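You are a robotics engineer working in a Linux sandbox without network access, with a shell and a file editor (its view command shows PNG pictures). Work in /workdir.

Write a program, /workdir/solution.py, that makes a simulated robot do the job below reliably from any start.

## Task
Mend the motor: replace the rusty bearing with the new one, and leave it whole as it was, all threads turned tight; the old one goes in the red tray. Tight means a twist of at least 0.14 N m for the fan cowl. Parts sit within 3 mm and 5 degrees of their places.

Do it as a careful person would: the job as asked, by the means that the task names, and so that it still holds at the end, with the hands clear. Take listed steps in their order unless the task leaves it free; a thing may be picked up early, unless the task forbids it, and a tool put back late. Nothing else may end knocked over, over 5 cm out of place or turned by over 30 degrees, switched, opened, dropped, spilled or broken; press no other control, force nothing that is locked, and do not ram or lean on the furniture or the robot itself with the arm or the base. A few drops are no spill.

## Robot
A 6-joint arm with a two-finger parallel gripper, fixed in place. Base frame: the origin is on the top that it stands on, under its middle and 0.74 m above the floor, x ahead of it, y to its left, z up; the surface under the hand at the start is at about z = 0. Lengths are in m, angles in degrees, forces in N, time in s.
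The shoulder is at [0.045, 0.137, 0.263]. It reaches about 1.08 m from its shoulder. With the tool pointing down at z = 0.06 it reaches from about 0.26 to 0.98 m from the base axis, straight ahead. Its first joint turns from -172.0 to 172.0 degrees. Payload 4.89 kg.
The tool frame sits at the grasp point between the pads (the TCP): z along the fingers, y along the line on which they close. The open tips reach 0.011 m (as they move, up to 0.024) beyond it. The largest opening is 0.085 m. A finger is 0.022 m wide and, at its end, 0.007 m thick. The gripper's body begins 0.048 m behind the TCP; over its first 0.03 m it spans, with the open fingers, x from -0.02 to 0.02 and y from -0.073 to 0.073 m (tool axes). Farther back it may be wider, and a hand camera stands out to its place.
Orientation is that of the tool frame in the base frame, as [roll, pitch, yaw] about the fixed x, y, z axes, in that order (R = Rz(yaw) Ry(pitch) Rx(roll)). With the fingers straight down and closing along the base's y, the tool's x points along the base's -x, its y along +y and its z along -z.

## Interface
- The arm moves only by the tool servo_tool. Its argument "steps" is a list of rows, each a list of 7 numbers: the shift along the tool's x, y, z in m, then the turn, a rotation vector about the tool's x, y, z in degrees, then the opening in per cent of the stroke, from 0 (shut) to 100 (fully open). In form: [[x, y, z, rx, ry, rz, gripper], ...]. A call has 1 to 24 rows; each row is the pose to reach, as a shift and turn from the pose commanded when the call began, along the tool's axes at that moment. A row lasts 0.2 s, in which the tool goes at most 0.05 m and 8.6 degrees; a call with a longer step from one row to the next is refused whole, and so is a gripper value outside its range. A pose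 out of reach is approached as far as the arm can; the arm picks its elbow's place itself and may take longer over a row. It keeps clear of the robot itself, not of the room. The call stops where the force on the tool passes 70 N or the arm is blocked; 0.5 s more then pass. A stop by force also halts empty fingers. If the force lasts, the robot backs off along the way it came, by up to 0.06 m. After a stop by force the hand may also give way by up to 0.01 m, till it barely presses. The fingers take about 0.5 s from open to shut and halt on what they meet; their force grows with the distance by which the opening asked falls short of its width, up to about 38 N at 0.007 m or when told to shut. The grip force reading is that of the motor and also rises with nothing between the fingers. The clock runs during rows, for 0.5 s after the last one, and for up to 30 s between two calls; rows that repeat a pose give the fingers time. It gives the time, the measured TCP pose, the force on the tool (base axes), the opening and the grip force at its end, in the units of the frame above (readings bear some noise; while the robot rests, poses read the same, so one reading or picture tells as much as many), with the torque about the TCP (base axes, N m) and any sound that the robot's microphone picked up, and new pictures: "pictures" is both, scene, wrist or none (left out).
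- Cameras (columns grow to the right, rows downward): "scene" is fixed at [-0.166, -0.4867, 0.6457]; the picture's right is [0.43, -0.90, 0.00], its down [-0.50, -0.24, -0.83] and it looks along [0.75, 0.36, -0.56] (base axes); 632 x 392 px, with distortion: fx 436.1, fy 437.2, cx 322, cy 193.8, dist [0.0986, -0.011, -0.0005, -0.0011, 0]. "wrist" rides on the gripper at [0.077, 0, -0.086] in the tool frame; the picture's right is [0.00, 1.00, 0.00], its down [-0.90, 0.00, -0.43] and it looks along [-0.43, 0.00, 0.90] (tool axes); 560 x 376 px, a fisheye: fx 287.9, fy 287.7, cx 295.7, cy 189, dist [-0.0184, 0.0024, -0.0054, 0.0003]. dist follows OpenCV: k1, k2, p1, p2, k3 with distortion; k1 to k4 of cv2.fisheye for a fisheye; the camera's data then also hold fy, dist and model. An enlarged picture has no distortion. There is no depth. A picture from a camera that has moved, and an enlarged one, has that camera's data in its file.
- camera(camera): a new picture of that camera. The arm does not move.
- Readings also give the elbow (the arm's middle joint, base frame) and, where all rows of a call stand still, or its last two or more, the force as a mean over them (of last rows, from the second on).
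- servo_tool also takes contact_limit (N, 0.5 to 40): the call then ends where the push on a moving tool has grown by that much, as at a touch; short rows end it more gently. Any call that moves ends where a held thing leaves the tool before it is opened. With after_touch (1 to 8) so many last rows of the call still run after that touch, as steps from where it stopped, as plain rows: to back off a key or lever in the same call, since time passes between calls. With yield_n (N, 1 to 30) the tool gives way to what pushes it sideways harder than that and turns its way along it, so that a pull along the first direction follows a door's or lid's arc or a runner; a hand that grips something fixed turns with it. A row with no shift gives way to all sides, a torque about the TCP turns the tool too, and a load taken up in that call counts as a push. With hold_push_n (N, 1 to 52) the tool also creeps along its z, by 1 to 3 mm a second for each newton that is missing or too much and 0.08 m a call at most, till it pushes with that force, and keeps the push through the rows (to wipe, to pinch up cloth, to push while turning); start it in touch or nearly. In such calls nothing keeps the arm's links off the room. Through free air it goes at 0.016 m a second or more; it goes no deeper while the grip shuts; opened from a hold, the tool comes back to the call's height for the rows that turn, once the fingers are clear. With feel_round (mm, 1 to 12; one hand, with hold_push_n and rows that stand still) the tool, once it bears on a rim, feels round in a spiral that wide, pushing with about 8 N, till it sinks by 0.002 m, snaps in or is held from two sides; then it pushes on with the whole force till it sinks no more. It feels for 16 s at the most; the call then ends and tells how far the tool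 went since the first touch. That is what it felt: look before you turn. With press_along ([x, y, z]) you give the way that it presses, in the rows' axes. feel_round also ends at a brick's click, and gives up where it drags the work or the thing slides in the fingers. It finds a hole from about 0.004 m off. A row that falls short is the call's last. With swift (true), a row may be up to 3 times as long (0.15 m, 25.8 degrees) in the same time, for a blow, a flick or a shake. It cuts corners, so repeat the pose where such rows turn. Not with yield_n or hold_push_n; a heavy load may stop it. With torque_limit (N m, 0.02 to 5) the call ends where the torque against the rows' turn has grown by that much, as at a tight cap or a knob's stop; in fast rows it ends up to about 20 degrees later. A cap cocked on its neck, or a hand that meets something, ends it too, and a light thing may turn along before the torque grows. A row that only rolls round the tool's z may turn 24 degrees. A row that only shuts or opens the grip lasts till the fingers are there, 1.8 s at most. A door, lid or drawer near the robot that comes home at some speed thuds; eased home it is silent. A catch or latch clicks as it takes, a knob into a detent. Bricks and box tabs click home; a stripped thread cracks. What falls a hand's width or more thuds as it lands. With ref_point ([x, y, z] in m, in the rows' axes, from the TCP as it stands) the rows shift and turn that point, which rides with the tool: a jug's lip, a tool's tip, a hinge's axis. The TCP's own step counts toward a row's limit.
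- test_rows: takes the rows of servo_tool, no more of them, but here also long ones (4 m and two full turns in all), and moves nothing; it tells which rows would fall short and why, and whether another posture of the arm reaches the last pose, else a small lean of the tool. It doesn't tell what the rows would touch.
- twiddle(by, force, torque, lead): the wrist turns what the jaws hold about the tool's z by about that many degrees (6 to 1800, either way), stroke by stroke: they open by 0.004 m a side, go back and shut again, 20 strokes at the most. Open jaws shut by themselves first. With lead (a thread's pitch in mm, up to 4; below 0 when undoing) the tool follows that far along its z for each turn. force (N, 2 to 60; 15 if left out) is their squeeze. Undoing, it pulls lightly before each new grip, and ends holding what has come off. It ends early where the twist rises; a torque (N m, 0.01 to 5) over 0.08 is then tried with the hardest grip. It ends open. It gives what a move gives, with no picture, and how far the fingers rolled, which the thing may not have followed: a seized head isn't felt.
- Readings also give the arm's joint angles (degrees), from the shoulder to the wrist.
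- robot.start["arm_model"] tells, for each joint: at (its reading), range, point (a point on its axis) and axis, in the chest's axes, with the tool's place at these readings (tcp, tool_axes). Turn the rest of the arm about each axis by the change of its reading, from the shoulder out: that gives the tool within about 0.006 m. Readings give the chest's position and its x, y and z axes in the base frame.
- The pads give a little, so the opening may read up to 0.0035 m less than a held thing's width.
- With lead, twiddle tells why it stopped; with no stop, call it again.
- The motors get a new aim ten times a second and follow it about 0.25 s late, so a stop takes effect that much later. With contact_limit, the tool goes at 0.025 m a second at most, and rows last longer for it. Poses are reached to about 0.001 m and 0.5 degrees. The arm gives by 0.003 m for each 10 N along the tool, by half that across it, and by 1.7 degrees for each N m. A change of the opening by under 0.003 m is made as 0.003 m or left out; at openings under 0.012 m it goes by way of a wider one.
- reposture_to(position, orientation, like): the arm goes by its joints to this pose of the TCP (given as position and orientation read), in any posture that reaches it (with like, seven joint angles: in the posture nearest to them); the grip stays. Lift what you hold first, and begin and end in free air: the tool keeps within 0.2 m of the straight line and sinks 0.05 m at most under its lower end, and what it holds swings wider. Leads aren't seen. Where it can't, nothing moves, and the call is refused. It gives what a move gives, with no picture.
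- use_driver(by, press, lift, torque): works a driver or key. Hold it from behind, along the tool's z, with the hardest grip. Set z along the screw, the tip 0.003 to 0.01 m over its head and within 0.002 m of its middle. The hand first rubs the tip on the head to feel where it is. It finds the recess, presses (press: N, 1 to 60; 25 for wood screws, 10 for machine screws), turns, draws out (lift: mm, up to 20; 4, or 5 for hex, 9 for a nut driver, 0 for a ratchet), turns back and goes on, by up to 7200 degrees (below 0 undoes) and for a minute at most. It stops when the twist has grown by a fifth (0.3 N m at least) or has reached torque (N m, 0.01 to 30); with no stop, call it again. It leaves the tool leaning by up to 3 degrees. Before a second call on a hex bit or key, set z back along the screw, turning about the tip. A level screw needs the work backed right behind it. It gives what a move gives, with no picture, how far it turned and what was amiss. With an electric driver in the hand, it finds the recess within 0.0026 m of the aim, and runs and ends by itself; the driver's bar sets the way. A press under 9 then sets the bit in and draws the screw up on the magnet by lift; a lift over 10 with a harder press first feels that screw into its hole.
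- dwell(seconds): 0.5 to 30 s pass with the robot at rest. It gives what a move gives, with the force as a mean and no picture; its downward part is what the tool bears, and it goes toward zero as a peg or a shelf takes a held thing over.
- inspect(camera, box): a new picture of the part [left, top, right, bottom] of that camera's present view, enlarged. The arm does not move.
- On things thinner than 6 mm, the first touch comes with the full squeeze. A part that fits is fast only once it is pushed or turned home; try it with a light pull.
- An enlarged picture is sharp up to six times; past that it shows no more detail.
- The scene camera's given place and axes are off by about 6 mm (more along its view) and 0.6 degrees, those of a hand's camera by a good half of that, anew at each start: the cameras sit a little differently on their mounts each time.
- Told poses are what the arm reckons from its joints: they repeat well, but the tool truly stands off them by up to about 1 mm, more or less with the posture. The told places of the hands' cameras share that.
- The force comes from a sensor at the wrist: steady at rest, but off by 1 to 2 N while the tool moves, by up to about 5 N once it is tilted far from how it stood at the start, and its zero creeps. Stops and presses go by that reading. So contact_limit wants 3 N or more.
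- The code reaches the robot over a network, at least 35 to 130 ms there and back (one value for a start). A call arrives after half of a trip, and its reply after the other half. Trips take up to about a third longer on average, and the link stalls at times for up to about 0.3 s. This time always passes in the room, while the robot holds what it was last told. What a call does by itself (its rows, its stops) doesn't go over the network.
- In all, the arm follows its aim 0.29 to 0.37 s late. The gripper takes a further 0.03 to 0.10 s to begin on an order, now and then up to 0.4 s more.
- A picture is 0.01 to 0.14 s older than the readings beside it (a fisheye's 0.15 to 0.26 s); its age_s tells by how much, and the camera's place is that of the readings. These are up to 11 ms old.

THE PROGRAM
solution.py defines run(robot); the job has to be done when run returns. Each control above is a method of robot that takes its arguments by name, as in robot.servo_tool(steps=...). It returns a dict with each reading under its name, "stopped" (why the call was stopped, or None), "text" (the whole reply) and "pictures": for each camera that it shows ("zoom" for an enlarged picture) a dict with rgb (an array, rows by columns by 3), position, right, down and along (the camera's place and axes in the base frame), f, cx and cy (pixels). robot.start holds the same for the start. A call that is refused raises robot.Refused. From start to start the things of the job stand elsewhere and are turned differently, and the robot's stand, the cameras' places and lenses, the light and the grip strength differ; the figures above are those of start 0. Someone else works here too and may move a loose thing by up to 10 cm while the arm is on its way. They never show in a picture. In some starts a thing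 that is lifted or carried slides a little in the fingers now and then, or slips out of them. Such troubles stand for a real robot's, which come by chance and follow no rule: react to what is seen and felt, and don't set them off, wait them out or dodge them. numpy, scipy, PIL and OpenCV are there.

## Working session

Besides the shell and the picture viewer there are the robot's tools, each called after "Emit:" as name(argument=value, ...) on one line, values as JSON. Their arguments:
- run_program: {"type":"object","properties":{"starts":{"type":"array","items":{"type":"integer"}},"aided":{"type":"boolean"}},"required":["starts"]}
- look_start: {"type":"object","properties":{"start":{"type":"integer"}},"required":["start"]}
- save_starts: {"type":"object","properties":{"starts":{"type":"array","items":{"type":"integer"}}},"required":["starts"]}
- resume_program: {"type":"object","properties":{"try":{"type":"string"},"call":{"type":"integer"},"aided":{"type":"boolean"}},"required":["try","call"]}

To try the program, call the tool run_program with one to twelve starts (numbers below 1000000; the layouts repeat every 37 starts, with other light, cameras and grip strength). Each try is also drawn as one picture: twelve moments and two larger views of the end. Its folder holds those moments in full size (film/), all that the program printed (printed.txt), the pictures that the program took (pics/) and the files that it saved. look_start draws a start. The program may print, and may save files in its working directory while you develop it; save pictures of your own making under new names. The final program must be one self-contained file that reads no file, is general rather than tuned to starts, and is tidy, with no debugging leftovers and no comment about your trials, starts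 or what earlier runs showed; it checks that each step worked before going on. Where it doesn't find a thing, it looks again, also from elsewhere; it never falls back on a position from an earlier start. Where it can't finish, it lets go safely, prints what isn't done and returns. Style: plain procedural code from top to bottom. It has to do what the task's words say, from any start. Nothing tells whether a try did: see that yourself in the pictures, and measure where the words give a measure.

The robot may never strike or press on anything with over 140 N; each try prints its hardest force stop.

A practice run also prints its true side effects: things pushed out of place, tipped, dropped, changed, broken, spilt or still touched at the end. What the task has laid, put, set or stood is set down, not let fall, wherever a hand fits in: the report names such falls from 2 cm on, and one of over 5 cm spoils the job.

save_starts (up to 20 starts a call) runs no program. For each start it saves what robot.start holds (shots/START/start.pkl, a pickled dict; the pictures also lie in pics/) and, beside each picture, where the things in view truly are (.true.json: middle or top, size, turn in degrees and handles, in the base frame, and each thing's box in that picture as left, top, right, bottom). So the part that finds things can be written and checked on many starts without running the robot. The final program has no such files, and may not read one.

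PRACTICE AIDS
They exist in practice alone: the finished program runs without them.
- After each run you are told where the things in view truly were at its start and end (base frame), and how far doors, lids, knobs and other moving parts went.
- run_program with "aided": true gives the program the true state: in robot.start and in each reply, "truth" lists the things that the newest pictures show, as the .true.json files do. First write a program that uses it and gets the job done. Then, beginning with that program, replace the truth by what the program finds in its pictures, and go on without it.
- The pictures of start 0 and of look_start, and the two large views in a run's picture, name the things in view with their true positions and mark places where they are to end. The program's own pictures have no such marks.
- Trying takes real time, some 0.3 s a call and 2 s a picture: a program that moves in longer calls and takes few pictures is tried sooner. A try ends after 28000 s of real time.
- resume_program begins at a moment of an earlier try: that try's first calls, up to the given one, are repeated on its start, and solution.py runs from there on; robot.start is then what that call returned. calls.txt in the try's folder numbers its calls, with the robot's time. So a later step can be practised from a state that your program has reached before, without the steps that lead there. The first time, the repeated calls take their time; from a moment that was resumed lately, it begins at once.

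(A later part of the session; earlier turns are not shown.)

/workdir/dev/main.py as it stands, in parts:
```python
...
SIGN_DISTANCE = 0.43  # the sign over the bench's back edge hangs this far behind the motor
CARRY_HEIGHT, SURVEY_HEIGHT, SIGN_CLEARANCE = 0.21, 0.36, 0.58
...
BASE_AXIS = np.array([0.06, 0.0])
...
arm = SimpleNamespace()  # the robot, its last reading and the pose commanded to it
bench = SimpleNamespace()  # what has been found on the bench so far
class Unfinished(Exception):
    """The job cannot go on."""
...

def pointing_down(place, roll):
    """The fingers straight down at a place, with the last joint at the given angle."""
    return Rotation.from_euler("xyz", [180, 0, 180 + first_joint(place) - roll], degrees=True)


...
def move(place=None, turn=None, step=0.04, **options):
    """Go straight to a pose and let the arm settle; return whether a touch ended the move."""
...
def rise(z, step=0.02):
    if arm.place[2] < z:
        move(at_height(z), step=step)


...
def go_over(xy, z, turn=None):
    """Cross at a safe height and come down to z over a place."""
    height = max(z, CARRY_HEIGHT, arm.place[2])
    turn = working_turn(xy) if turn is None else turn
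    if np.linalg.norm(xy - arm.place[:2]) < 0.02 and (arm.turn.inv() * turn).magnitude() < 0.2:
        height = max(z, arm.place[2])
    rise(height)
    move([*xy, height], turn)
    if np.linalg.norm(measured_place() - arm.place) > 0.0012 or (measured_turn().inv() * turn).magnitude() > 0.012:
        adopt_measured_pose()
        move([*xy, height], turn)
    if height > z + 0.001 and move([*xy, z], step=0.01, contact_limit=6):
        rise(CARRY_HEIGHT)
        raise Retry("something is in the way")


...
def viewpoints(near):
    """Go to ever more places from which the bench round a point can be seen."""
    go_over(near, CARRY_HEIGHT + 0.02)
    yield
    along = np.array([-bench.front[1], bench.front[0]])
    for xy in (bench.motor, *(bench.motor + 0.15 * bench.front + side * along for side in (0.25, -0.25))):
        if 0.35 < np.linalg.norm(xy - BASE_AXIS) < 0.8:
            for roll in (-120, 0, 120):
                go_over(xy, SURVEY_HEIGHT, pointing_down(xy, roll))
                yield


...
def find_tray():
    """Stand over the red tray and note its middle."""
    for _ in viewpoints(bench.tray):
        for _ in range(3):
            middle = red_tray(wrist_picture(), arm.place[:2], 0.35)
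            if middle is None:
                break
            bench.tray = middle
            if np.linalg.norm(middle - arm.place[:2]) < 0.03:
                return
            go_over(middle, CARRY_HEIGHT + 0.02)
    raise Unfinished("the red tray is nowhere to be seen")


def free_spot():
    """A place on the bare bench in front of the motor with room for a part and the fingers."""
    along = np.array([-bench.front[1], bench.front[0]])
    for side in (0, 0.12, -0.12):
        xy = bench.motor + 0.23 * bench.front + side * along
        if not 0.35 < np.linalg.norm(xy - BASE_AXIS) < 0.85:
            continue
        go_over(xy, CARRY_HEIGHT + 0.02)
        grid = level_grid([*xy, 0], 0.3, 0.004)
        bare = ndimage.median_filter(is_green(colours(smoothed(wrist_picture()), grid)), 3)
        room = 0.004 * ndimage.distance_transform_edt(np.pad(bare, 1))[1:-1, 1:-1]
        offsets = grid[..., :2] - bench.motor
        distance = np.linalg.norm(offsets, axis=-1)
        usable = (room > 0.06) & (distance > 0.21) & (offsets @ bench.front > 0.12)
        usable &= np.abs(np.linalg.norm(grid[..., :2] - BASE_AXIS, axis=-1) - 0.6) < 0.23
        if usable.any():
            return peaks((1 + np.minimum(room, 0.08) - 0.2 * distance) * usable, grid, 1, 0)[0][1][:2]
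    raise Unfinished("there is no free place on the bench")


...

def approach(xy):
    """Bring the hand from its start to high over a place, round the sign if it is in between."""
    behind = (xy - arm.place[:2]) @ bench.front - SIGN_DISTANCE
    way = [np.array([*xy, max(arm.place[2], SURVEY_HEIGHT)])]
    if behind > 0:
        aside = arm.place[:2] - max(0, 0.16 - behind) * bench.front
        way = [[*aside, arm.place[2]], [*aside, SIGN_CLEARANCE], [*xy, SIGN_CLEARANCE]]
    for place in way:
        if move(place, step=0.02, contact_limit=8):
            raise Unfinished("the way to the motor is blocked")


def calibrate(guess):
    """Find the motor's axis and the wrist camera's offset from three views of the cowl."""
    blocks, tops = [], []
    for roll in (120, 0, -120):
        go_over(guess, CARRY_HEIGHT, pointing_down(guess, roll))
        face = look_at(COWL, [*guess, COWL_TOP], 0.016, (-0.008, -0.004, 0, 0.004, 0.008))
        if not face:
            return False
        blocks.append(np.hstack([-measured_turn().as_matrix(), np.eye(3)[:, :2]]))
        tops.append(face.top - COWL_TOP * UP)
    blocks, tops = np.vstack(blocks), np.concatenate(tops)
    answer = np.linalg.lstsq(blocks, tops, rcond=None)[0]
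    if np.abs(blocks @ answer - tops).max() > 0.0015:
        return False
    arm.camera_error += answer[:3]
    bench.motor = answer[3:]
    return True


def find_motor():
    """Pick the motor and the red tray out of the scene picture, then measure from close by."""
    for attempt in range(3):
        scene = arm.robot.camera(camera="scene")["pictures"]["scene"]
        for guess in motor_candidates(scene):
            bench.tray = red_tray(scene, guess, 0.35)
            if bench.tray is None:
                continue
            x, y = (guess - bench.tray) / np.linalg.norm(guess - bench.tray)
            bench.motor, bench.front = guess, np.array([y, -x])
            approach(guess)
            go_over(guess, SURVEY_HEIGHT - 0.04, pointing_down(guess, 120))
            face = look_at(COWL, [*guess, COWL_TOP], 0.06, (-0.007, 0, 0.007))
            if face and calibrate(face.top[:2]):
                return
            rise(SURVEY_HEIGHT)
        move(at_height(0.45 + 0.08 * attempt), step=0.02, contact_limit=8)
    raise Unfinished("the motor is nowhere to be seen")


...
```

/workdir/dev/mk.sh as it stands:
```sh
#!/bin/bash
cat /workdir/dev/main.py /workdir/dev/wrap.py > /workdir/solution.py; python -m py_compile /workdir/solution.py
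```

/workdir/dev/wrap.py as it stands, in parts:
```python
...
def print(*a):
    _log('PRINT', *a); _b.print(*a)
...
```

Emit:
run_program(starts=[5,14,9])

```text
start 5: the program ran to its end; ended at 15 s after 5 calls; force stops 0; side effects: none; picture: runs/014_start5/film.png
truly, at the start (base frame, m): new bearing middle [0.725, -0.275, 0.009], turned 36.0 degrees; motor fan middle [0.5, -0.215, 0.129], turned 0.0 degrees; fan cowl middle [0.5, -0.215, 0.116], turned 0.0 degrees; red tray top [0.26, -0.24, 0.004], turned 0.0 degrees
truly, at the end (base frame, m): new bearing middle [0.725, -0.275, 0.009], turned 36.0 degrees; motor fan middle [0.5, -0.215, 0.129], turned 0.0 degrees; fan cowl middle [0.5, -0.215, 0.116], turned 0.0 degrees; red tray top [0.26, -0.24, 0.004], turned 0.0 degrees
Stopped: the arm cannot go where it has to. Not done: park the fan cowl, park the fan, park the end shield, scrap the rusty bearing, refit the new bearing, refit the end shield, refit the fan, refit the fan cowl

start 14: the program ran to its end; ended at 636 s after 278 calls; force stops 0; side effects: none; picture: runs/014_start14/film.png
truly, at the start (base frame, m): new bearing middle [0.331, -0.68, 0.009], turned -31.0 degrees; motor fan middle [0.272, -0.435, 0.129], turned -45.0 degrees; fan cowl middle [0.272, -0.435, 0.116], turned -45.0 degrees; red tray top [0.085, -0.283, 0.004], turned -45.0 degrees
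truly, at the end (base frame, m): motor fan middle [0.272, -0.435, 0.129], turned -45.0 degrees; fan cowl middle [0.272, -0.435, 0.116], turned -42.0 degrees; rusty bearing middle [0.092, -0.295, 0.009], turned -59.0 degrees; red tray top [0.091, -0.291, 0.004], turned -45.0 degrees; red tray middle [0.091, -0.291, 0.015], turned -45.0 degrees
The motor is mended and the rusty bearing lies in the red tray.

start 9: the program ran to its end; ended at 646 s after 280 calls; force stops 0; side effects: none; picture: runs/014_start9/film.png
truly, at the start (base frame, m): new bearing middle [0.77, -0.136, 0.009], turned -22.0 degrees; motor fan middle [0.6, -0.165, 0.129], turned 0.0 degrees; fan cowl middle [0.6, -0.165, 0.116], turned 0.0 degrees; red tray top [0.36, -0.19, 0.004], turned 0.0 degrees; leaflet middle [0.534, 0.099, 0.133], turned -4.0 degrees; red tray middle [0.36, -0.19, 0.015], turned 0.0 degrees
truly, at the end (base frame, m): motor fan middle [0.6, -0.165, 0.129], turned 0.0 degrees; fan cowl middle [0.6, -0.165, 0.116], turned 1.0 degrees; rusty bearing middle [0.361, -0.189, 0.009], turned 0.0 degrees; red tray top [0.36, -0.19, 0.004], turned 0.0 degrees; red tray middle [0.36, -0.19, 0.015], turned 0.0 degrees; leaflet middle [0.534, 0.099, 0.133], turned -4.0 degrees
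The motor is mended and the rusty bearing lies in the red tray.
```

```bash
cd /workdir; cat runs/014_start5/log.txt | cut -c1-330; echo; grep -n -E "scrap|test_rows" runs/014_start14/log.txt | cut -c1-330; grep -E "face" runs/014_start9/log.txt | cut -c7-100
```

```text
1 find_motor camera
2 find_motor>approach t=2.0 p=[0.5322, 0.4472, 0.3528] o=[180.0, 0.0, -180.0] F=[0.1, 0.1, 0.0] Mz=0.0 w=0.0851 j6=31.5 
3 find_motor>approach t=12.2 p=[0.53, 0.4355, 0.5688] o=[179.6, 0.4, -179.9] F=[0.1, 0.3, -0.1] Mz=-0.01 w=0.0851 j6=30.6 the upper arm leant on something, up to 82 N | hardest press of base, trunk or arm so far: 82 N | stops so far: 1 | stopped in row 12: the arm was blocked (upper arm on something outside); the commanded pose 
4 let_go_safely>relax t=13.5 p=[0.53, 0.4355, 0.5688] o=[179.7, 0.4, -179.9] F=[0.0, 0.4, 0.0] Mz=-0.01 w=0.0851 j6=30.6 hardest press of base, trunk or arm so far: 82 N | stops so far: 1
5 let_go_safely>relax>open_to t=14.9 p=[0.53, 0.4354, 0.5688] o=[179.7, 0.4, -179.9] F=[-0.1, 0.4, -0.2] Mz=-0.01 w=0.0851 j6=30.6 hardest press of base, trunk or arm so far: 82 N | stops so far: 1
PRINT Stopped: the arm cannot go where it has to. Not done: park the fan cowl, park the fan, park the end shield, scrap the rusty bearing, refit the new bearing, refit the end shield, refit the fan, refit the fan cowl
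motor [ 0.49  -0.225] err [0. 0. 0.]

128:112 scrap>find_tray>wrist_picture camera
129:113 scrap>reachable test_rows would fall short: row 1 (row 1: the arm would meet the robot's body; short by 0.008 m and 0.0 degrees; no clear posture reaches the last pose from here; it does with the tool turned by [2.0, 15.0, 0.0] degrees about the base axes)
130:114 scrap>reachable test_rows would fall short: row 1 (row 1: the arm would meet the robot's body; short by 0.047 m and 2.0 degrees; no clear posture reaches the last pose from here; it does with the tool turned by [-9.0, 12.0, 2.0] degrees about the base axes)
131:115 scrap>reachable test_rows every row is in reach
132:116 scrap>set_down>go_over t=279.1 p=[0.0903, -0.2973, 0.2304] o=[161.6, 7.4, -142.1] F=[0.3, 0.3, 0.1] Mz=0.04 w=0.0296 j6=-140.1 
133:117 scrap>set_down>go_over t=287.1 p=[0.0901, -0.2967, 0.0572] o=[161.6, 7.4, -142.1] F=[-0.3, -0.2, 0.0] Mz=0.01 w=0.0296 j6=-140.2 
134:118 scrap>set_down>lower t=290.5 p=[0.0901, -0.2968, 0.0335] o=[161.6, 7.3, -142.1] F=[0.4, 0.3, 0.4] Mz=0.06 w=0.0296 j6=-140.1 stopped in row 14: the force on the tool changed by as much as was asked; the commanded pose now lies on the row's line, as far al
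135:119 scrap>set_down>open_to t=292.1 p=[0.0906, -0.2976, 0.0344] o=[161.4, 7.6, -142.1] F=[0.9, 0.2, 3.7] Mz=0.05 w=0.0448 j6=-140.1 
136:120 scrap>set_down>rise t=293.6 p=[0.0903, -0.2967, 0.0732] o=[161.3, 7.6, -142.1] F=[0.3, 0.8, 0.7] Mz=0.04 w=0.0448 j6=-140.1 
face fan cowl [ 0.5986 -0.164   0.1371] share 0.7 tilt 1.7 OK
face fan cowl [ 0.5984 -0.1641  0.1371] share 0.81 tilt 0.3 OK
face fan cowl [ 0.6003 -0.1644  0.1375] share 0.83 tilt 0.5 OK
face fan cowl [ 0.5997 -0.1628  0.1374] share 0.89 tilt 0.6 OK
face new bearing [ 0.7698 -0.1351  0.0136] share 0.99 tilt 0.2 OK
face fan cowl [ 0.5993 -0.1638  0.1442] share 0.89 tilt 0.7 OK
face fan cowl [ 0.5995 -0.1638  0.1442] share 0.86 tilt 0.6 OK
face fan cowl [ 0.7561 -0.3248  0.0557] share 0.9 tilt 0.2 OK
face fan [ 0.5994 -0.1642  0.1367] share 0.8 tilt 0.8 OK
face fan [ 0.5993 -0.1643  0.1364] share 0.78 tilt 0.6 OK
face fan [ 0.4595 -0.3289  0.0143] share 0.89 tilt 0.1 OK
face end shield [ 0.5992 -0.163   0.1175] share 0.91 tilt 1.3 OK
face end shield [ 0.5992 -0.1639  0.1193] share 0.81 tilt 0.7 OK
face end shield [ 0.5517 -0.3838  0.0217] share 0.97 tilt 1.0 OK
face rusty bearing [ 0.5996 -0.1648  0.1164] share 0.73 tilt 1.6 OK
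face rusty bearing [ 0.5995 -0.1643  0.1153] share 0.68 tilt 1.3 OK
face rusty bearing [ 0.36   -0.1877  0.013 ] share 0.86 tilt 1.4 OK
face new bearing [ 0.7695 -0.134   0.013 ] share 0.99 tilt 0.2 OK
face new bearing [ 0.7693 -0.1345  0.0132] share 0.99 tilt 0.0 OK
face new bearing [ 0.7696 -0.1347  0.0138] share 0.97 tilt 0.1 OK
face new bearing [ 0.5994 -0.1639  0.167 ] share 0.94 tilt 0.8 OK
face new bearing [ 0.5997 -0.1644  0.1159] share 0.73 tilt 0.6 OK
face end shield [ 0.5523 -0.3833  0.0188] share 1.0 tilt 0.8 OK
face end shield [ 0.5517 -0.3839  0.0219] share 0.99 tilt 1.1 OK
face end shield [ 0.5515 -0.3844  0.023 ] share 0.9 tilt 0.5 OK
face end shield [ 0.5996 -0.1652  0.1823] share 0.85 tilt 0.2 OK
face end shield [ 0.5991 -0.163   0.1178] share 0.89 tilt 1.2 OK
face fan [ 0.4596 -0.3288  0.015 ] share 0.94 tilt 0.2 OK
face fan [ 0.4592 -0.3293  0.0147] share 0.89 tilt 0.1 OK
face fan [ 0.4596 -0.329   0.0143] share 0.9 tilt 0.4 OK
face fan [ 0.5994 -0.1635  0.1714] share 0.81 tilt 1.0 OK
face fan [ 0.5996 -0.1643  0.1366] share 0.8 tilt 0.7 OK
face fan cowl [ 0.756  -0.3242  0.0546] share 0.93 tilt 0.7 OK
face fan cowl [ 0.7561 -0.3248  0.0557] share 0.91 tilt 0.2 OK
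face fan cowl [ 0.7562 -0.3249  0.0559] share 0.88 tilt 0.3 OK
face fan cowl [ 0.5992 -0.1637  0.2143] share 0.93 tilt 0.6 OK
face fan cowl [ 0.5992 -0.1639  0.1445] share 0.89 tilt 0.7 OK
face rusty bearing [ 0.3602 -0.188   0.0134] share 0.85 tilt 0.9 OK
```

View /workdir/runs/014_start14/film.png

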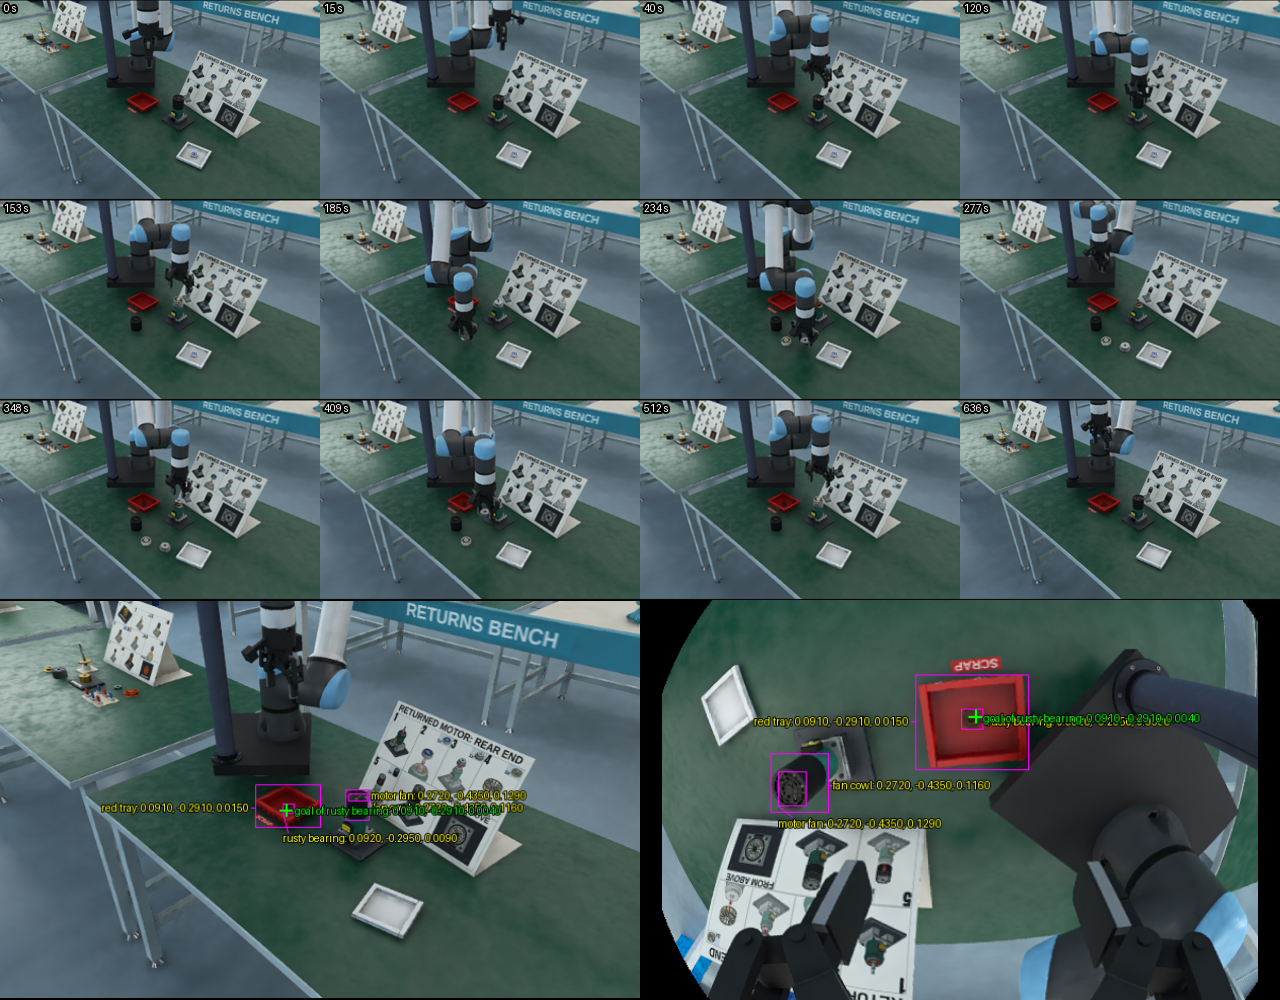

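```bash
cd /workdir/dev; python - <<'E'
s=open('main.py').read()
a=s.index("def approach(xy):"); b=s.index("def calibrate")
s=s[:a]+'''def approach(xy):
    """Bring the hand from its start to high over a place, keeping hand and upper arm off the sign."""
    here, z = arm.place[:2], arm.place[2]
    outward = (here - BASE_AXIS) / np.linalg.norm(here - BASE_AXIS)
    behind = (xy - here) @ bench.front - SIGN_DISTANCE
    if behind > 0:
        aside = here - np.clip(0.12 - behind, 0, 0.04) * bench.front
        way = [[*aside, z], [*aside, max(z, min(z + 0.12, 0.5))],
               [*at_ease(aside, 0, 0.49), SIGN_CLEARANCE], [*at_ease(xy, 0, 0.49), SIGN_CLEARANCE]]
    else:
        outward -= min(0, outward @ bench.front) * bench.front
        way = [[*(here + max(0, 0.45 - np.linalg.norm(here - BASE_AXIS)) * outward), z]]
    for place in [*way, [*xy, SURVEY_HEIGHT]]:
        if move(place, step=0.02, contact_limit=8):
            raise Unfinished("the way to the motor is blocked")


'''+s[b:]
s=s.replace('''def pointing_down(place, roll):''','''def at_ease(xy, nearest=0.36, farthest=0.83):
    """The nearest place at which the arm is neither folded back nor stretched out."""
    distance = np.linalg.norm(xy - BASE_AXIS)
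    return BASE_AXIS + (xy - BASE_AXIS) * np.clip(distance, nearest, farthest) / distance


def pointing_down(place, roll):''')
s=s.replace('''    go_over(near, CARRY_HEIGHT + 0.02)
    yield
''','''    go_over(at_ease(near), CARRY_HEIGHT + 0.02)
    yield
''')
s=s.replace('''        if 0.35 < np.linalg.norm(xy - BASE_AXIS) < 0.8:
            for roll in (-120, 0, 120):
                go_over(xy, SURVEY_HEIGHT, pointing_down(xy, roll))
                yield
''','''        xy = at_ease(xy, 0.42, 0.78)
        for roll in (-120, 0, 120):
            go_over(xy, SURVEY_HEIGHT, pointing_down(xy, roll))
            yield
''')
s=s.replace('''            if np.linalg.norm(middle - arm.place[:2]) < 0.03:
                return
            go_over(middle, CARRY_HEIGHT + 0.02)''','''            if np.linalg.norm(at_ease(middle) - arm.place[:2]) < 0.03:
                return
            go_over(at_ease(middle), CARRY_HEIGHT + 0.02)''')
s=s.replace('''        xy = bench.motor + 0.23 * bench.front + side * along
        if not 0.35 < np.linalg.norm(xy - BASE_AXIS) < 0.85:
            continue
''','''        xy = at_ease(bench.motor + 0.23 * bench.front + side * along)
''')
s=s.replace('''        rise(SURVEY_HEIGHT)
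        print("The motor''','''        go_over(bench.motor, SURVEY_HEIGHT - 0.05)
        print("The motor''')
s=s.replace('''    rise(height)
    move([*xy, height], turn)
    if np''','''    rise(min(height, CARRY_HEIGHT + 0.02) if np.linalg.norm(arm.place[:2] - BASE_AXIS) < 0.4 else height)
    move([*xy, height], turn)
    if np''')
open('main.py','w').write(s)
E
./mk.sh
```

```text
(no output)
```

Emit:
run_program(starts=[5,10,3,2,15,4,11,16,17,18,19,0], aided=true)

```text
start 5: the program ran to its end; ended at 652 s after 273 calls; force stops 0; side effects: none; picture: runs/015_start5/film.png
truly, at the start (base frame, m): new bearing middle [0.725, -0.275, 0.009], turned 36.0 degrees; motor fan middle [0.5, -0.215, 0.129], turned 0.0 degrees; fan cowl middle [0.5, -0.215, 0.116], turned 0.0 degrees; red tray top [0.26, -0.24, 0.004], turned 0.0 degrees
truly, at the end (base frame, m): motor fan middle [0.5, -0.215, 0.129], turned 0.0 degrees; fan cowl middle [0.5, -0.215, 0.116], turned 2.0 degrees; rusty bearing middle [0.258, -0.243, 0.009], turned -23.0 degrees; red tray top [0.26, -0.24, 0.004], turned 0.0 degrees; leaflet middle [0.464, 0.033, 0.133], turned -3.0 degrees; red tray middle [0.26, -0.24, 0.015], turned 0.0 degrees; white spares tray middle [0.725, -0.275, 0.007], turned 36.0 degrees
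The motor is mended and the rusty bearing lies in the red tray.

start 10: the program ran to its end; ended at 728 s after 310 calls; force stops 0; side effects: none; picture: runs/015_start10/film.png
truly, at the start (base frame, m): new bearing middle [0.773, -0.119, 0.009], turned 12.0 degrees; motor fan middle [0.6, -0.165, 0.129], turned 0.0 degrees; fan cowl middle [0.6, -0.165, 0.116], turned 0.0 degrees; red tray top [0.36, -0.19, 0.004], turned 0.0 degrees; leaflet middle [0.535, 0.067, 0.133], turned 2.0 degrees
truly, at the end (base frame, m): motor fan middle [0.6, -0.165, 0.129], turned 0.0 degrees; fan cowl middle [0.6, -0.165, 0.116], turned 0.0 degrees; rusty bearing middle [0.358, -0.189, 0.009], turned 0.0 degrees; red tray top [0.358, -0.191, 0.004], turned 0.0 degrees; leaflet middle [0.535, 0.067, 0.133], turned 2.0 degrees; white spares tray middle [0.773, -0.119, 0.007], turned 12.0 degrees; red tray middle [0.358, -0.191, 0.015], turned 0.0 degrees
rusty bearing: it slipped out of the fingers
The motor is mended and the rusty bearing lies in the red tray.

start 3: the program ran to its end; ended at 615 s after 273 calls; force stops 0; side effects: none; picture: runs/015_start3/film.png
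truly, at the start (base frame, m): new bearing middle [0.564, -0.345, 0.009], turned -28.0 degrees; motor fan middle [0.45, -0.215, 0.129], turned 0.0 degrees; fan cowl middle [0.45, -0.215, 0.116], turned 0.0 degrees; red tray top [0.21, -0.24, 0.004], turned 0.0 degrees; white spares tray middle [0.564, -0.345, 0.007], turned -28.0 degrees; leaflet middle [0.409, 0.007, 0.133], turned 4.0 degrees
truly, at the end (base frame, m): motor fan middle [0.45, -0.215, 0.129], turned -2.0 degrees; fan cowl middle [0.45, -0.215, 0.116], turned 3.0 degrees; rusty bearing middle [0.209, -0.244, 0.009], turned 27.0 degrees; red tray top [0.21, -0.243, 0.004], turned -2.0 degrees; leaflet middle [0.488, -0.042, 0.133], turned 10.0 degrees; white spares tray middle [0.564, -0.345, 0.007], turned -28.0 degrees; red tray middle [0.21, -0.243, 0.015], turned -2.0 degrees
The motor is mended and the rusty bearing lies in the red tray.

start 2: the program ran to its end; ended at 618 s after 274 calls; force stops 0; side effects: none; picture: runs/015_start2/film.png
truly, at the start (base frame, m): new bearing middle [0.613, -0.275, 0.009], turned 21.0 degrees; motor fan middle [0.55, -0.115, 0.129], turned 0.0 degrees; fan cowl middle [0.55, -0.115, 0.116], turned 0.0 degrees; red tray top [0.31, -0.14, 0.004], turned 0.0 degrees; white spares tray middle [0.613, -0.275, 0.007], turned 21.0 degrees; red tray middle [0.31, -0.14, 0.015], turned 0.0 degrees
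truly, at the end (base frame, m): motor fan middle [0.55, -0.115, 0.129], turned 0.0 degrees; fan cowl middle [0.55, -0.115, 0.116], turned 2.0 degrees; rusty bearing middle [0.308, -0.141, 0.009], turned -5.0 degrees; red tray top [0.306, -0.138, 0.004], turned 0.0 degrees; leaflet middle [0.499, 0.119, 0.133], turned 10.0 degrees; white spares tray middle [0.614, -0.275, 0.007], turned 21.0 degrees; red tray middle [0.306, -0.138, 0.015], turned 0.0 degrees
The motor is mended and the rusty bearing lies in the red tray.

start 15: the program ran to its end; ended at 627 s after 284 calls; force stops 0; side effects: none; picture: runs/015_start15/film.png
truly, at the start (base frame, m): new bearing middle [0.346, -0.33, 0.009], turned -142.0 degrees; motor fan middle [0.55, -0.285, 0.129], turned -180.0 degrees; fan cowl middle [0.55, -0.285, 0.116], turned -180.0 degrees; red tray top [0.79, -0.26, 0.004], turned -180.0 degrees; white spares tray middle [0.346, -0.33, 0.007], turned -142.0 degrees
truly, at the end (base frame, m): motor fan middle [0.55, -0.285, 0.129], turned 180.0 degrees; fan cowl middle [0.55, -0.285, 0.116], turned -2.0 degrees; rusty bearing middle [0.788, -0.261, 0.009], turned 178.0 degrees; red tray top [0.79, -0.26, 0.004], turned 180.0 degrees; white spares tray middle [0.346, -0.33, 0.007], turned -142.0 degrees; leaflet middle [0.67, -0.562, 0.133], turned -166.0 degrees; red tray middle [0.79, -0.26, 0.015], turned 180.0 degrees
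The motor is mended and the rusty bearing lies in the red tray.

start 4: the program ran to its end; ended at 623 s after 282 calls; force stops 0; side effects: none; picture: runs/015_start4/film.png
truly, at the start (base frame, m): new bearing middle [0.329, -0.385, 0.008], turned 111.0 degrees; motor fan middle [0.266, -0.601, 0.129], turned 90.0 degrees; fan cowl middle [0.266, -0.601, 0.116], turned 90.0 degrees; red tray top [0.291, -0.841, 0.004], turned 90.0 degrees; white spares tray middle [0.329, -0.385, 0.007], turned 111.0 degrees; leaflet middle [-0.044, -0.599, 0.133], turned 87.0 degrees
truly, at the end (base frame, m): motor fan middle [0.266, -0.601, 0.129], turned 90.0 degrees; fan cowl middle [0.266, -0.601, 0.116], turned -87.0 degrees; rusty bearing middle [0.289, -0.842, 0.008], turned 90.0 degrees; red tray top [0.291, -0.841, 0.004], turned 90.0 degrees; leaflet middle [-0.044, -0.599, 0.133], turned 87.0 degrees; white spares tray middle [0.329, -0.385, 0.007], turned 111.0 degrees; red tray middle [0.291, -0.841, 0.015], turned 90.0 degrees
The motor is mended and the rusty bearing lies in the red tray.

start 11: the program ran to its end; ended at 645 s after 284 calls; force stops 0; side effects: none; picture: runs/015_start11/film.png
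truly, at the start (base frame, m): new bearing middle [0.396, -0.328, 0.009], turned -166.0 degrees; motor fan middle [0.55, -0.285, 0.129], turned -180.0 degrees; fan cowl middle [0.55, -0.285, 0.116], turned -180.0 degrees; red tray top [0.79, -0.26, 0.004], turned -180.0 degrees; white spares tray middle [0.396, -0.328, 0.007], turned -166.0 degrees; leaflet middle [0.577, -0.519, 0.133], turned 179.0 degrees
truly, at the end (base frame, m): motor fan middle [0.55, -0.285, 0.129], turned 180.0 degrees; fan cowl middle [0.55, -0.285, 0.116], turned 2.0 degrees; rusty bearing middle [0.788, -0.262, 0.009], turned 179.0 degrees; red tray top [0.79, -0.26, 0.004], turned -180.0 degrees; leaflet middle [0.577, -0.519, 0.133], turned 179.0 degrees; white spares tray middle [0.396, -0.327, 0.007], turned -166.0 degrees; red tray middle [0.79, -0.26, 0.015], turned -180.0 degrees
The motor is mended and the rusty bearing lies in the red tray.

start 16: the program ran to its end; ended at 657 s after 275 calls; force stops 0; side effects: none; picture: runs/015_start16/film.png
truly, at the start (base frame, m): new bearing middle [0.31, -0.278, 0.009], turned -173.0 degrees; motor fan middle [0.55, -0.285, 0.129], turned -180.0 degrees; fan cowl middle [0.55, -0.285, 0.116], turned -180.0 degrees; red tray top [0.79, -0.26, 0.004], turned -180.0 degrees; red tray middle [0.79, -0.26, 0.015], turned -180.0 degrees; leaflet middle [0.424, -0.485, 0.133], turned -179.0 degrees; white spares tray middle [0.31, -0.278, 0.007], turned -173.0 degrees
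truly, at the end (base frame, m): motor fan middle [0.55, -0.285, 0.129], turned 180.0 degrees; fan cowl middle [0.55, -0.285, 0.116], turned -1.0 degrees; rusty bearing middle [0.789, -0.262, 0.009], turned 180.0 degrees; red tray top [0.79, -0.26, 0.004], turned 180.0 degrees; leaflet middle [0.424, -0.485, 0.133], turned -179.0 degrees; red tray middle [0.79, -0.26, 0.015], turned 180.0 degrees; white spares tray middle [0.31, -0.278, 0.007], turned -173.0 degrees
The motor is mended and the rusty bearing lies in the red tray.

start 17: the program ran to its end; ended at 619 s after 275 calls; force stops 0; side effects: none; picture: runs/015_start17/film.png
truly, at the start (base frame, m): new bearing middle [0.728, -0.209, 0.009], turned 16.0 degrees; motor fan middle [0.55, -0.165, 0.129], turned 0.0 degrees; fan cowl middle [0.55, -0.165, 0.116], turned 0.0 degrees; red tray top [0.31, -0.19, 0.004], turned 0.0 degrees; red tray middle [0.31, -0.19, 0.015], turned 0.0 degrees
truly, at the end (base frame, m): motor fan middle [0.55, -0.165, 0.129], turned 0.0 degrees; fan cowl middle [0.55, -0.165, 0.116], turned 2.0 degrees; rusty bearing middle [0.306, -0.192, 0.009], turned -12.0 degrees; red tray top [0.31, -0.19, 0.004], turned 0.0 degrees; leaflet middle [0.589, 0.04, 0.133], turned 17.0 degrees; white spares tray middle [0.728, -0.209, 0.007], turned 16.0 degrees; red tray middle [0.31, -0.19, 0.015], turned 0.0 degrees
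The motor is mended and the rusty bearing lies in the red tray.

start 18: the program ran to its end; ended at 658 s after 290 calls; force stops 0; side effects: none; picture: runs/015_start18/film.png
truly, at the start (base frame, m): new bearing middle [0.459, -0.659, 0.009], turned -22.0 degrees; motor fan middle [0.343, -0.435, 0.129], turned -45.0 degrees; fan cowl middle [0.343, -0.435, 0.116], turned -45.0 degrees; red tray top [0.156, -0.283, 0.004], turned -45.0 degrees; leaflet middle [0.609, -0.353, 0.133], turned -37.0 degrees
truly, at the end (base frame, m): motor fan middle [0.343, -0.435, 0.129], turned -46.0 degrees; fan cowl middle [0.343, -0.435, 0.116], turned -46.0 degrees; rusty bearing middle [0.155, -0.281, 0.009], turned -45.0 degrees; red tray top [0.155, -0.281, 0.004], turned -45.0 degrees; leaflet middle [0.609, -0.353, 0.133], turned -37.0 degrees; red tray middle [0.155, -0.281, 0.015], turned -45.0 degrees; white spares tray middle [0.459, -0.659, 0.007], turned -22.0 degrees
fan: it is not between the fingers
The motor is mended and the rusty bearing lies in the red tray.

start 19: the program ran to its end; ended at 652 s after 291 calls; force stops 0; side effects: none; picture: runs/015_start19/film.png
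truly, at the start (base frame, m): new bearing middle [0.788, -0.229, 0.009], turned 4.0 degrees; motor fan middle [0.6, -0.065, 0.129], turned 0.0 degrees; fan cowl middle [0.6, -0.065, 0.116], turned 0.0 degrees; red tray top [0.36, -0.09, 0.004], turned 0.0 degrees; leaflet middle [0.559, 0.121, 0.133], turned -9.0 degrees; white spares tray middle [0.788, -0.229, 0.007], turned 4.0 degrees; red tray middle [0.36, -0.09, 0.015], turned 0.0 degrees
truly, at the end (base frame, m): motor fan middle [0.6, -0.065, 0.129], turned 0.0 degrees; fan cowl middle [0.6, -0.065, 0.116], turned -2.0 degrees; rusty bearing middle [0.36, -0.088, 0.009], turned 0.0 degrees; red tray top [0.36, -0.09, 0.004], turned 0.0 degrees; leaflet middle [0.559, 0.121, 0.133], turned -9.0 degrees; red tray middle [0.36, -0.09, 0.015], turned 0.0 degrees; white spares tray middle [0.788, -0.229, 0.007], turned 4.0 degrees
The motor is mended and the rusty bearing lies in the red tray.

start 0: the program ran to its end; ended at 637 s after 279 calls; force stops 0; side effects: none; picture: runs/015_start0/film.png
truly, at the start (base frame, m): new bearing middle [0.768, -0.273, 0.009], turned -32.0 degrees; motor fan middle [0.55, -0.165, 0.129], turned 0.0 degrees; fan cowl middle [0.55, -0.165, 0.116], turned 0.0 degrees; red tray top [0.31, -0.19, 0.004], turned 0.0 degrees; leaflet middle [0.619, 0.054, 0.133], turned -2.0 degrees
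truly, at the end (base frame, m): motor fan middle [0.55, -0.165, 0.129], turned 0.0 degrees; fan cowl middle [0.55, -0.165, 0.116], turned 0.0 degrees; rusty bearing middle [0.31, -0.188, 0.009], turned -10.0 degrees; red tray top [0.31, -0.19, 0.004], turned 0.0 degrees; leaflet middle [0.619, 0.054, 0.133], turned -2.0 degrees; red tray middle [0.31, -0.19, 0.015], turned 0.0 degrees; white spares tray middle [0.768, -0.273, 0.007], turned -32.0 degrees
The motor is mended and the rusty bearing lies in the red tray.
```

```bash
cd /workdir; ls; ls runs | tail -30; wc -l dev/main.py; cat dev/mk.sh; cat dev/wrap.py
```

```text
__pycache__
dev
pics
runs
shots
solution.py
start0
011_start11
011_start14
011_start4
012_start10
012_start12
012_start13
012_start14
012_start15
012_start2
012_start3
012_start5
012_start6
012_start7
012_start8
012_start9
014_start14
014_start5
014_start9
015_start0
015_start10
015_start11
015_start15
015_start16
015_start17
015_start18
015_start19
015_start2
015_start3
015_start4
015_start5
733 dev/main.py
#!/bin/bash
cat /workdir/dev/main.py /workdir/dev/wrap.py > /workdir/solution.py; python -m py_compile /workdir/solution.py


# ======== development wrapper
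import pickle as _pk, builtins as _b, traceback as _tb, sys as _sys
_LOG = open('log.txt', 'w')
def _log(*a): _b.print(*a, file=_LOG, flush=True)
def print(*a):
    _log('PRINT', *a); _b.print(*a)
_T = {}
class _Robot:
    def __init__(s, r): s.r = r; s.start = r.start; s.Refused = r.Refused; s.n = 0
    def __getattr__(s, name):
        def f(**kw):
            s.n += 1
            who = '>'.join([x.name for x in _tb.extract_stack()[:-1] if x.name not in ('call', 'move', 'run', 'handle', '<module>') and x.name in globals()][-3:])
            try: r = getattr(s.r, name)(**kw)
            except s.Refused as e:
                _log(s.n, who, name, 'REFUSED', e); raise
            extra = [l[:130] for l in r['text'].split('\n') if not l.startswith(('time_s', 'position', 'orientation', 'wrist_force', 'moment', 'grip_width', 'grasp_force', 'joint', 'elbow', 'chest', 'mean force'))]
            if name in ('camera', 'inspect'):
                pic = list(r['pictures'].values())[0]
                _pk.dump(dict(pic, tcp=measured_place(), ori=arm.reading['orientation'], err=arm.camera_error.copy(), truth=r.get('truth')), open(f'{s.n:03d}.pkl', 'wb'))
                _log(s.n, who, name)
            elif name == 'test_rows': _log(s.n, who, name, r['text'])
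            else: _log(s.n, who, f"t={r.get('time_s')} p={r.get('position')} o={r.get('orientation')} F={r.get('wrist_force')} Mz={r['moment'][2]} w={r.get('grip_width')} j6={r['joint angles'][-1]}", ' | '.join(extra))
            for t in r.get('truth') or []:
                if 'centre' in t:
                    o = _T.get(t['name'])
                    if o is None or np.abs(np.array(o['centre']) - t['centre']).max() > 0.0015 or abs(o['tilt'] - t['tilt']) > 1:
                        _log('      true', t['name'], t['centre'], 'tilt', t['tilt']); _T[t['name']] = t
            return r
        return f
_fit, _face = fit_rings, face_in
def fit_rings(*a):
    r = _fit(*a); _T['share'] = r[2]; _T['top'] = r[0]; return r
def face_in(pic, part, guess, span, rises):
    f = _face(pic, part, guess, span, rises)
    _log('      face', part.name, _T['top'].round(4), 'share', round(_T['share'], 2), 'tilt', f and round(f.tilt, 1), 'OK' if f else 'NONE')
    return f
_run = run
def run(robot):
    np.set_printoptions(suppress=True)
    try: _run(_Robot(robot))
    except Exception:
        _log(_tb.format_exc()); raise
    _log('motor', getattr(bench, 'motor', None), 'err', arm.camera_error)
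```

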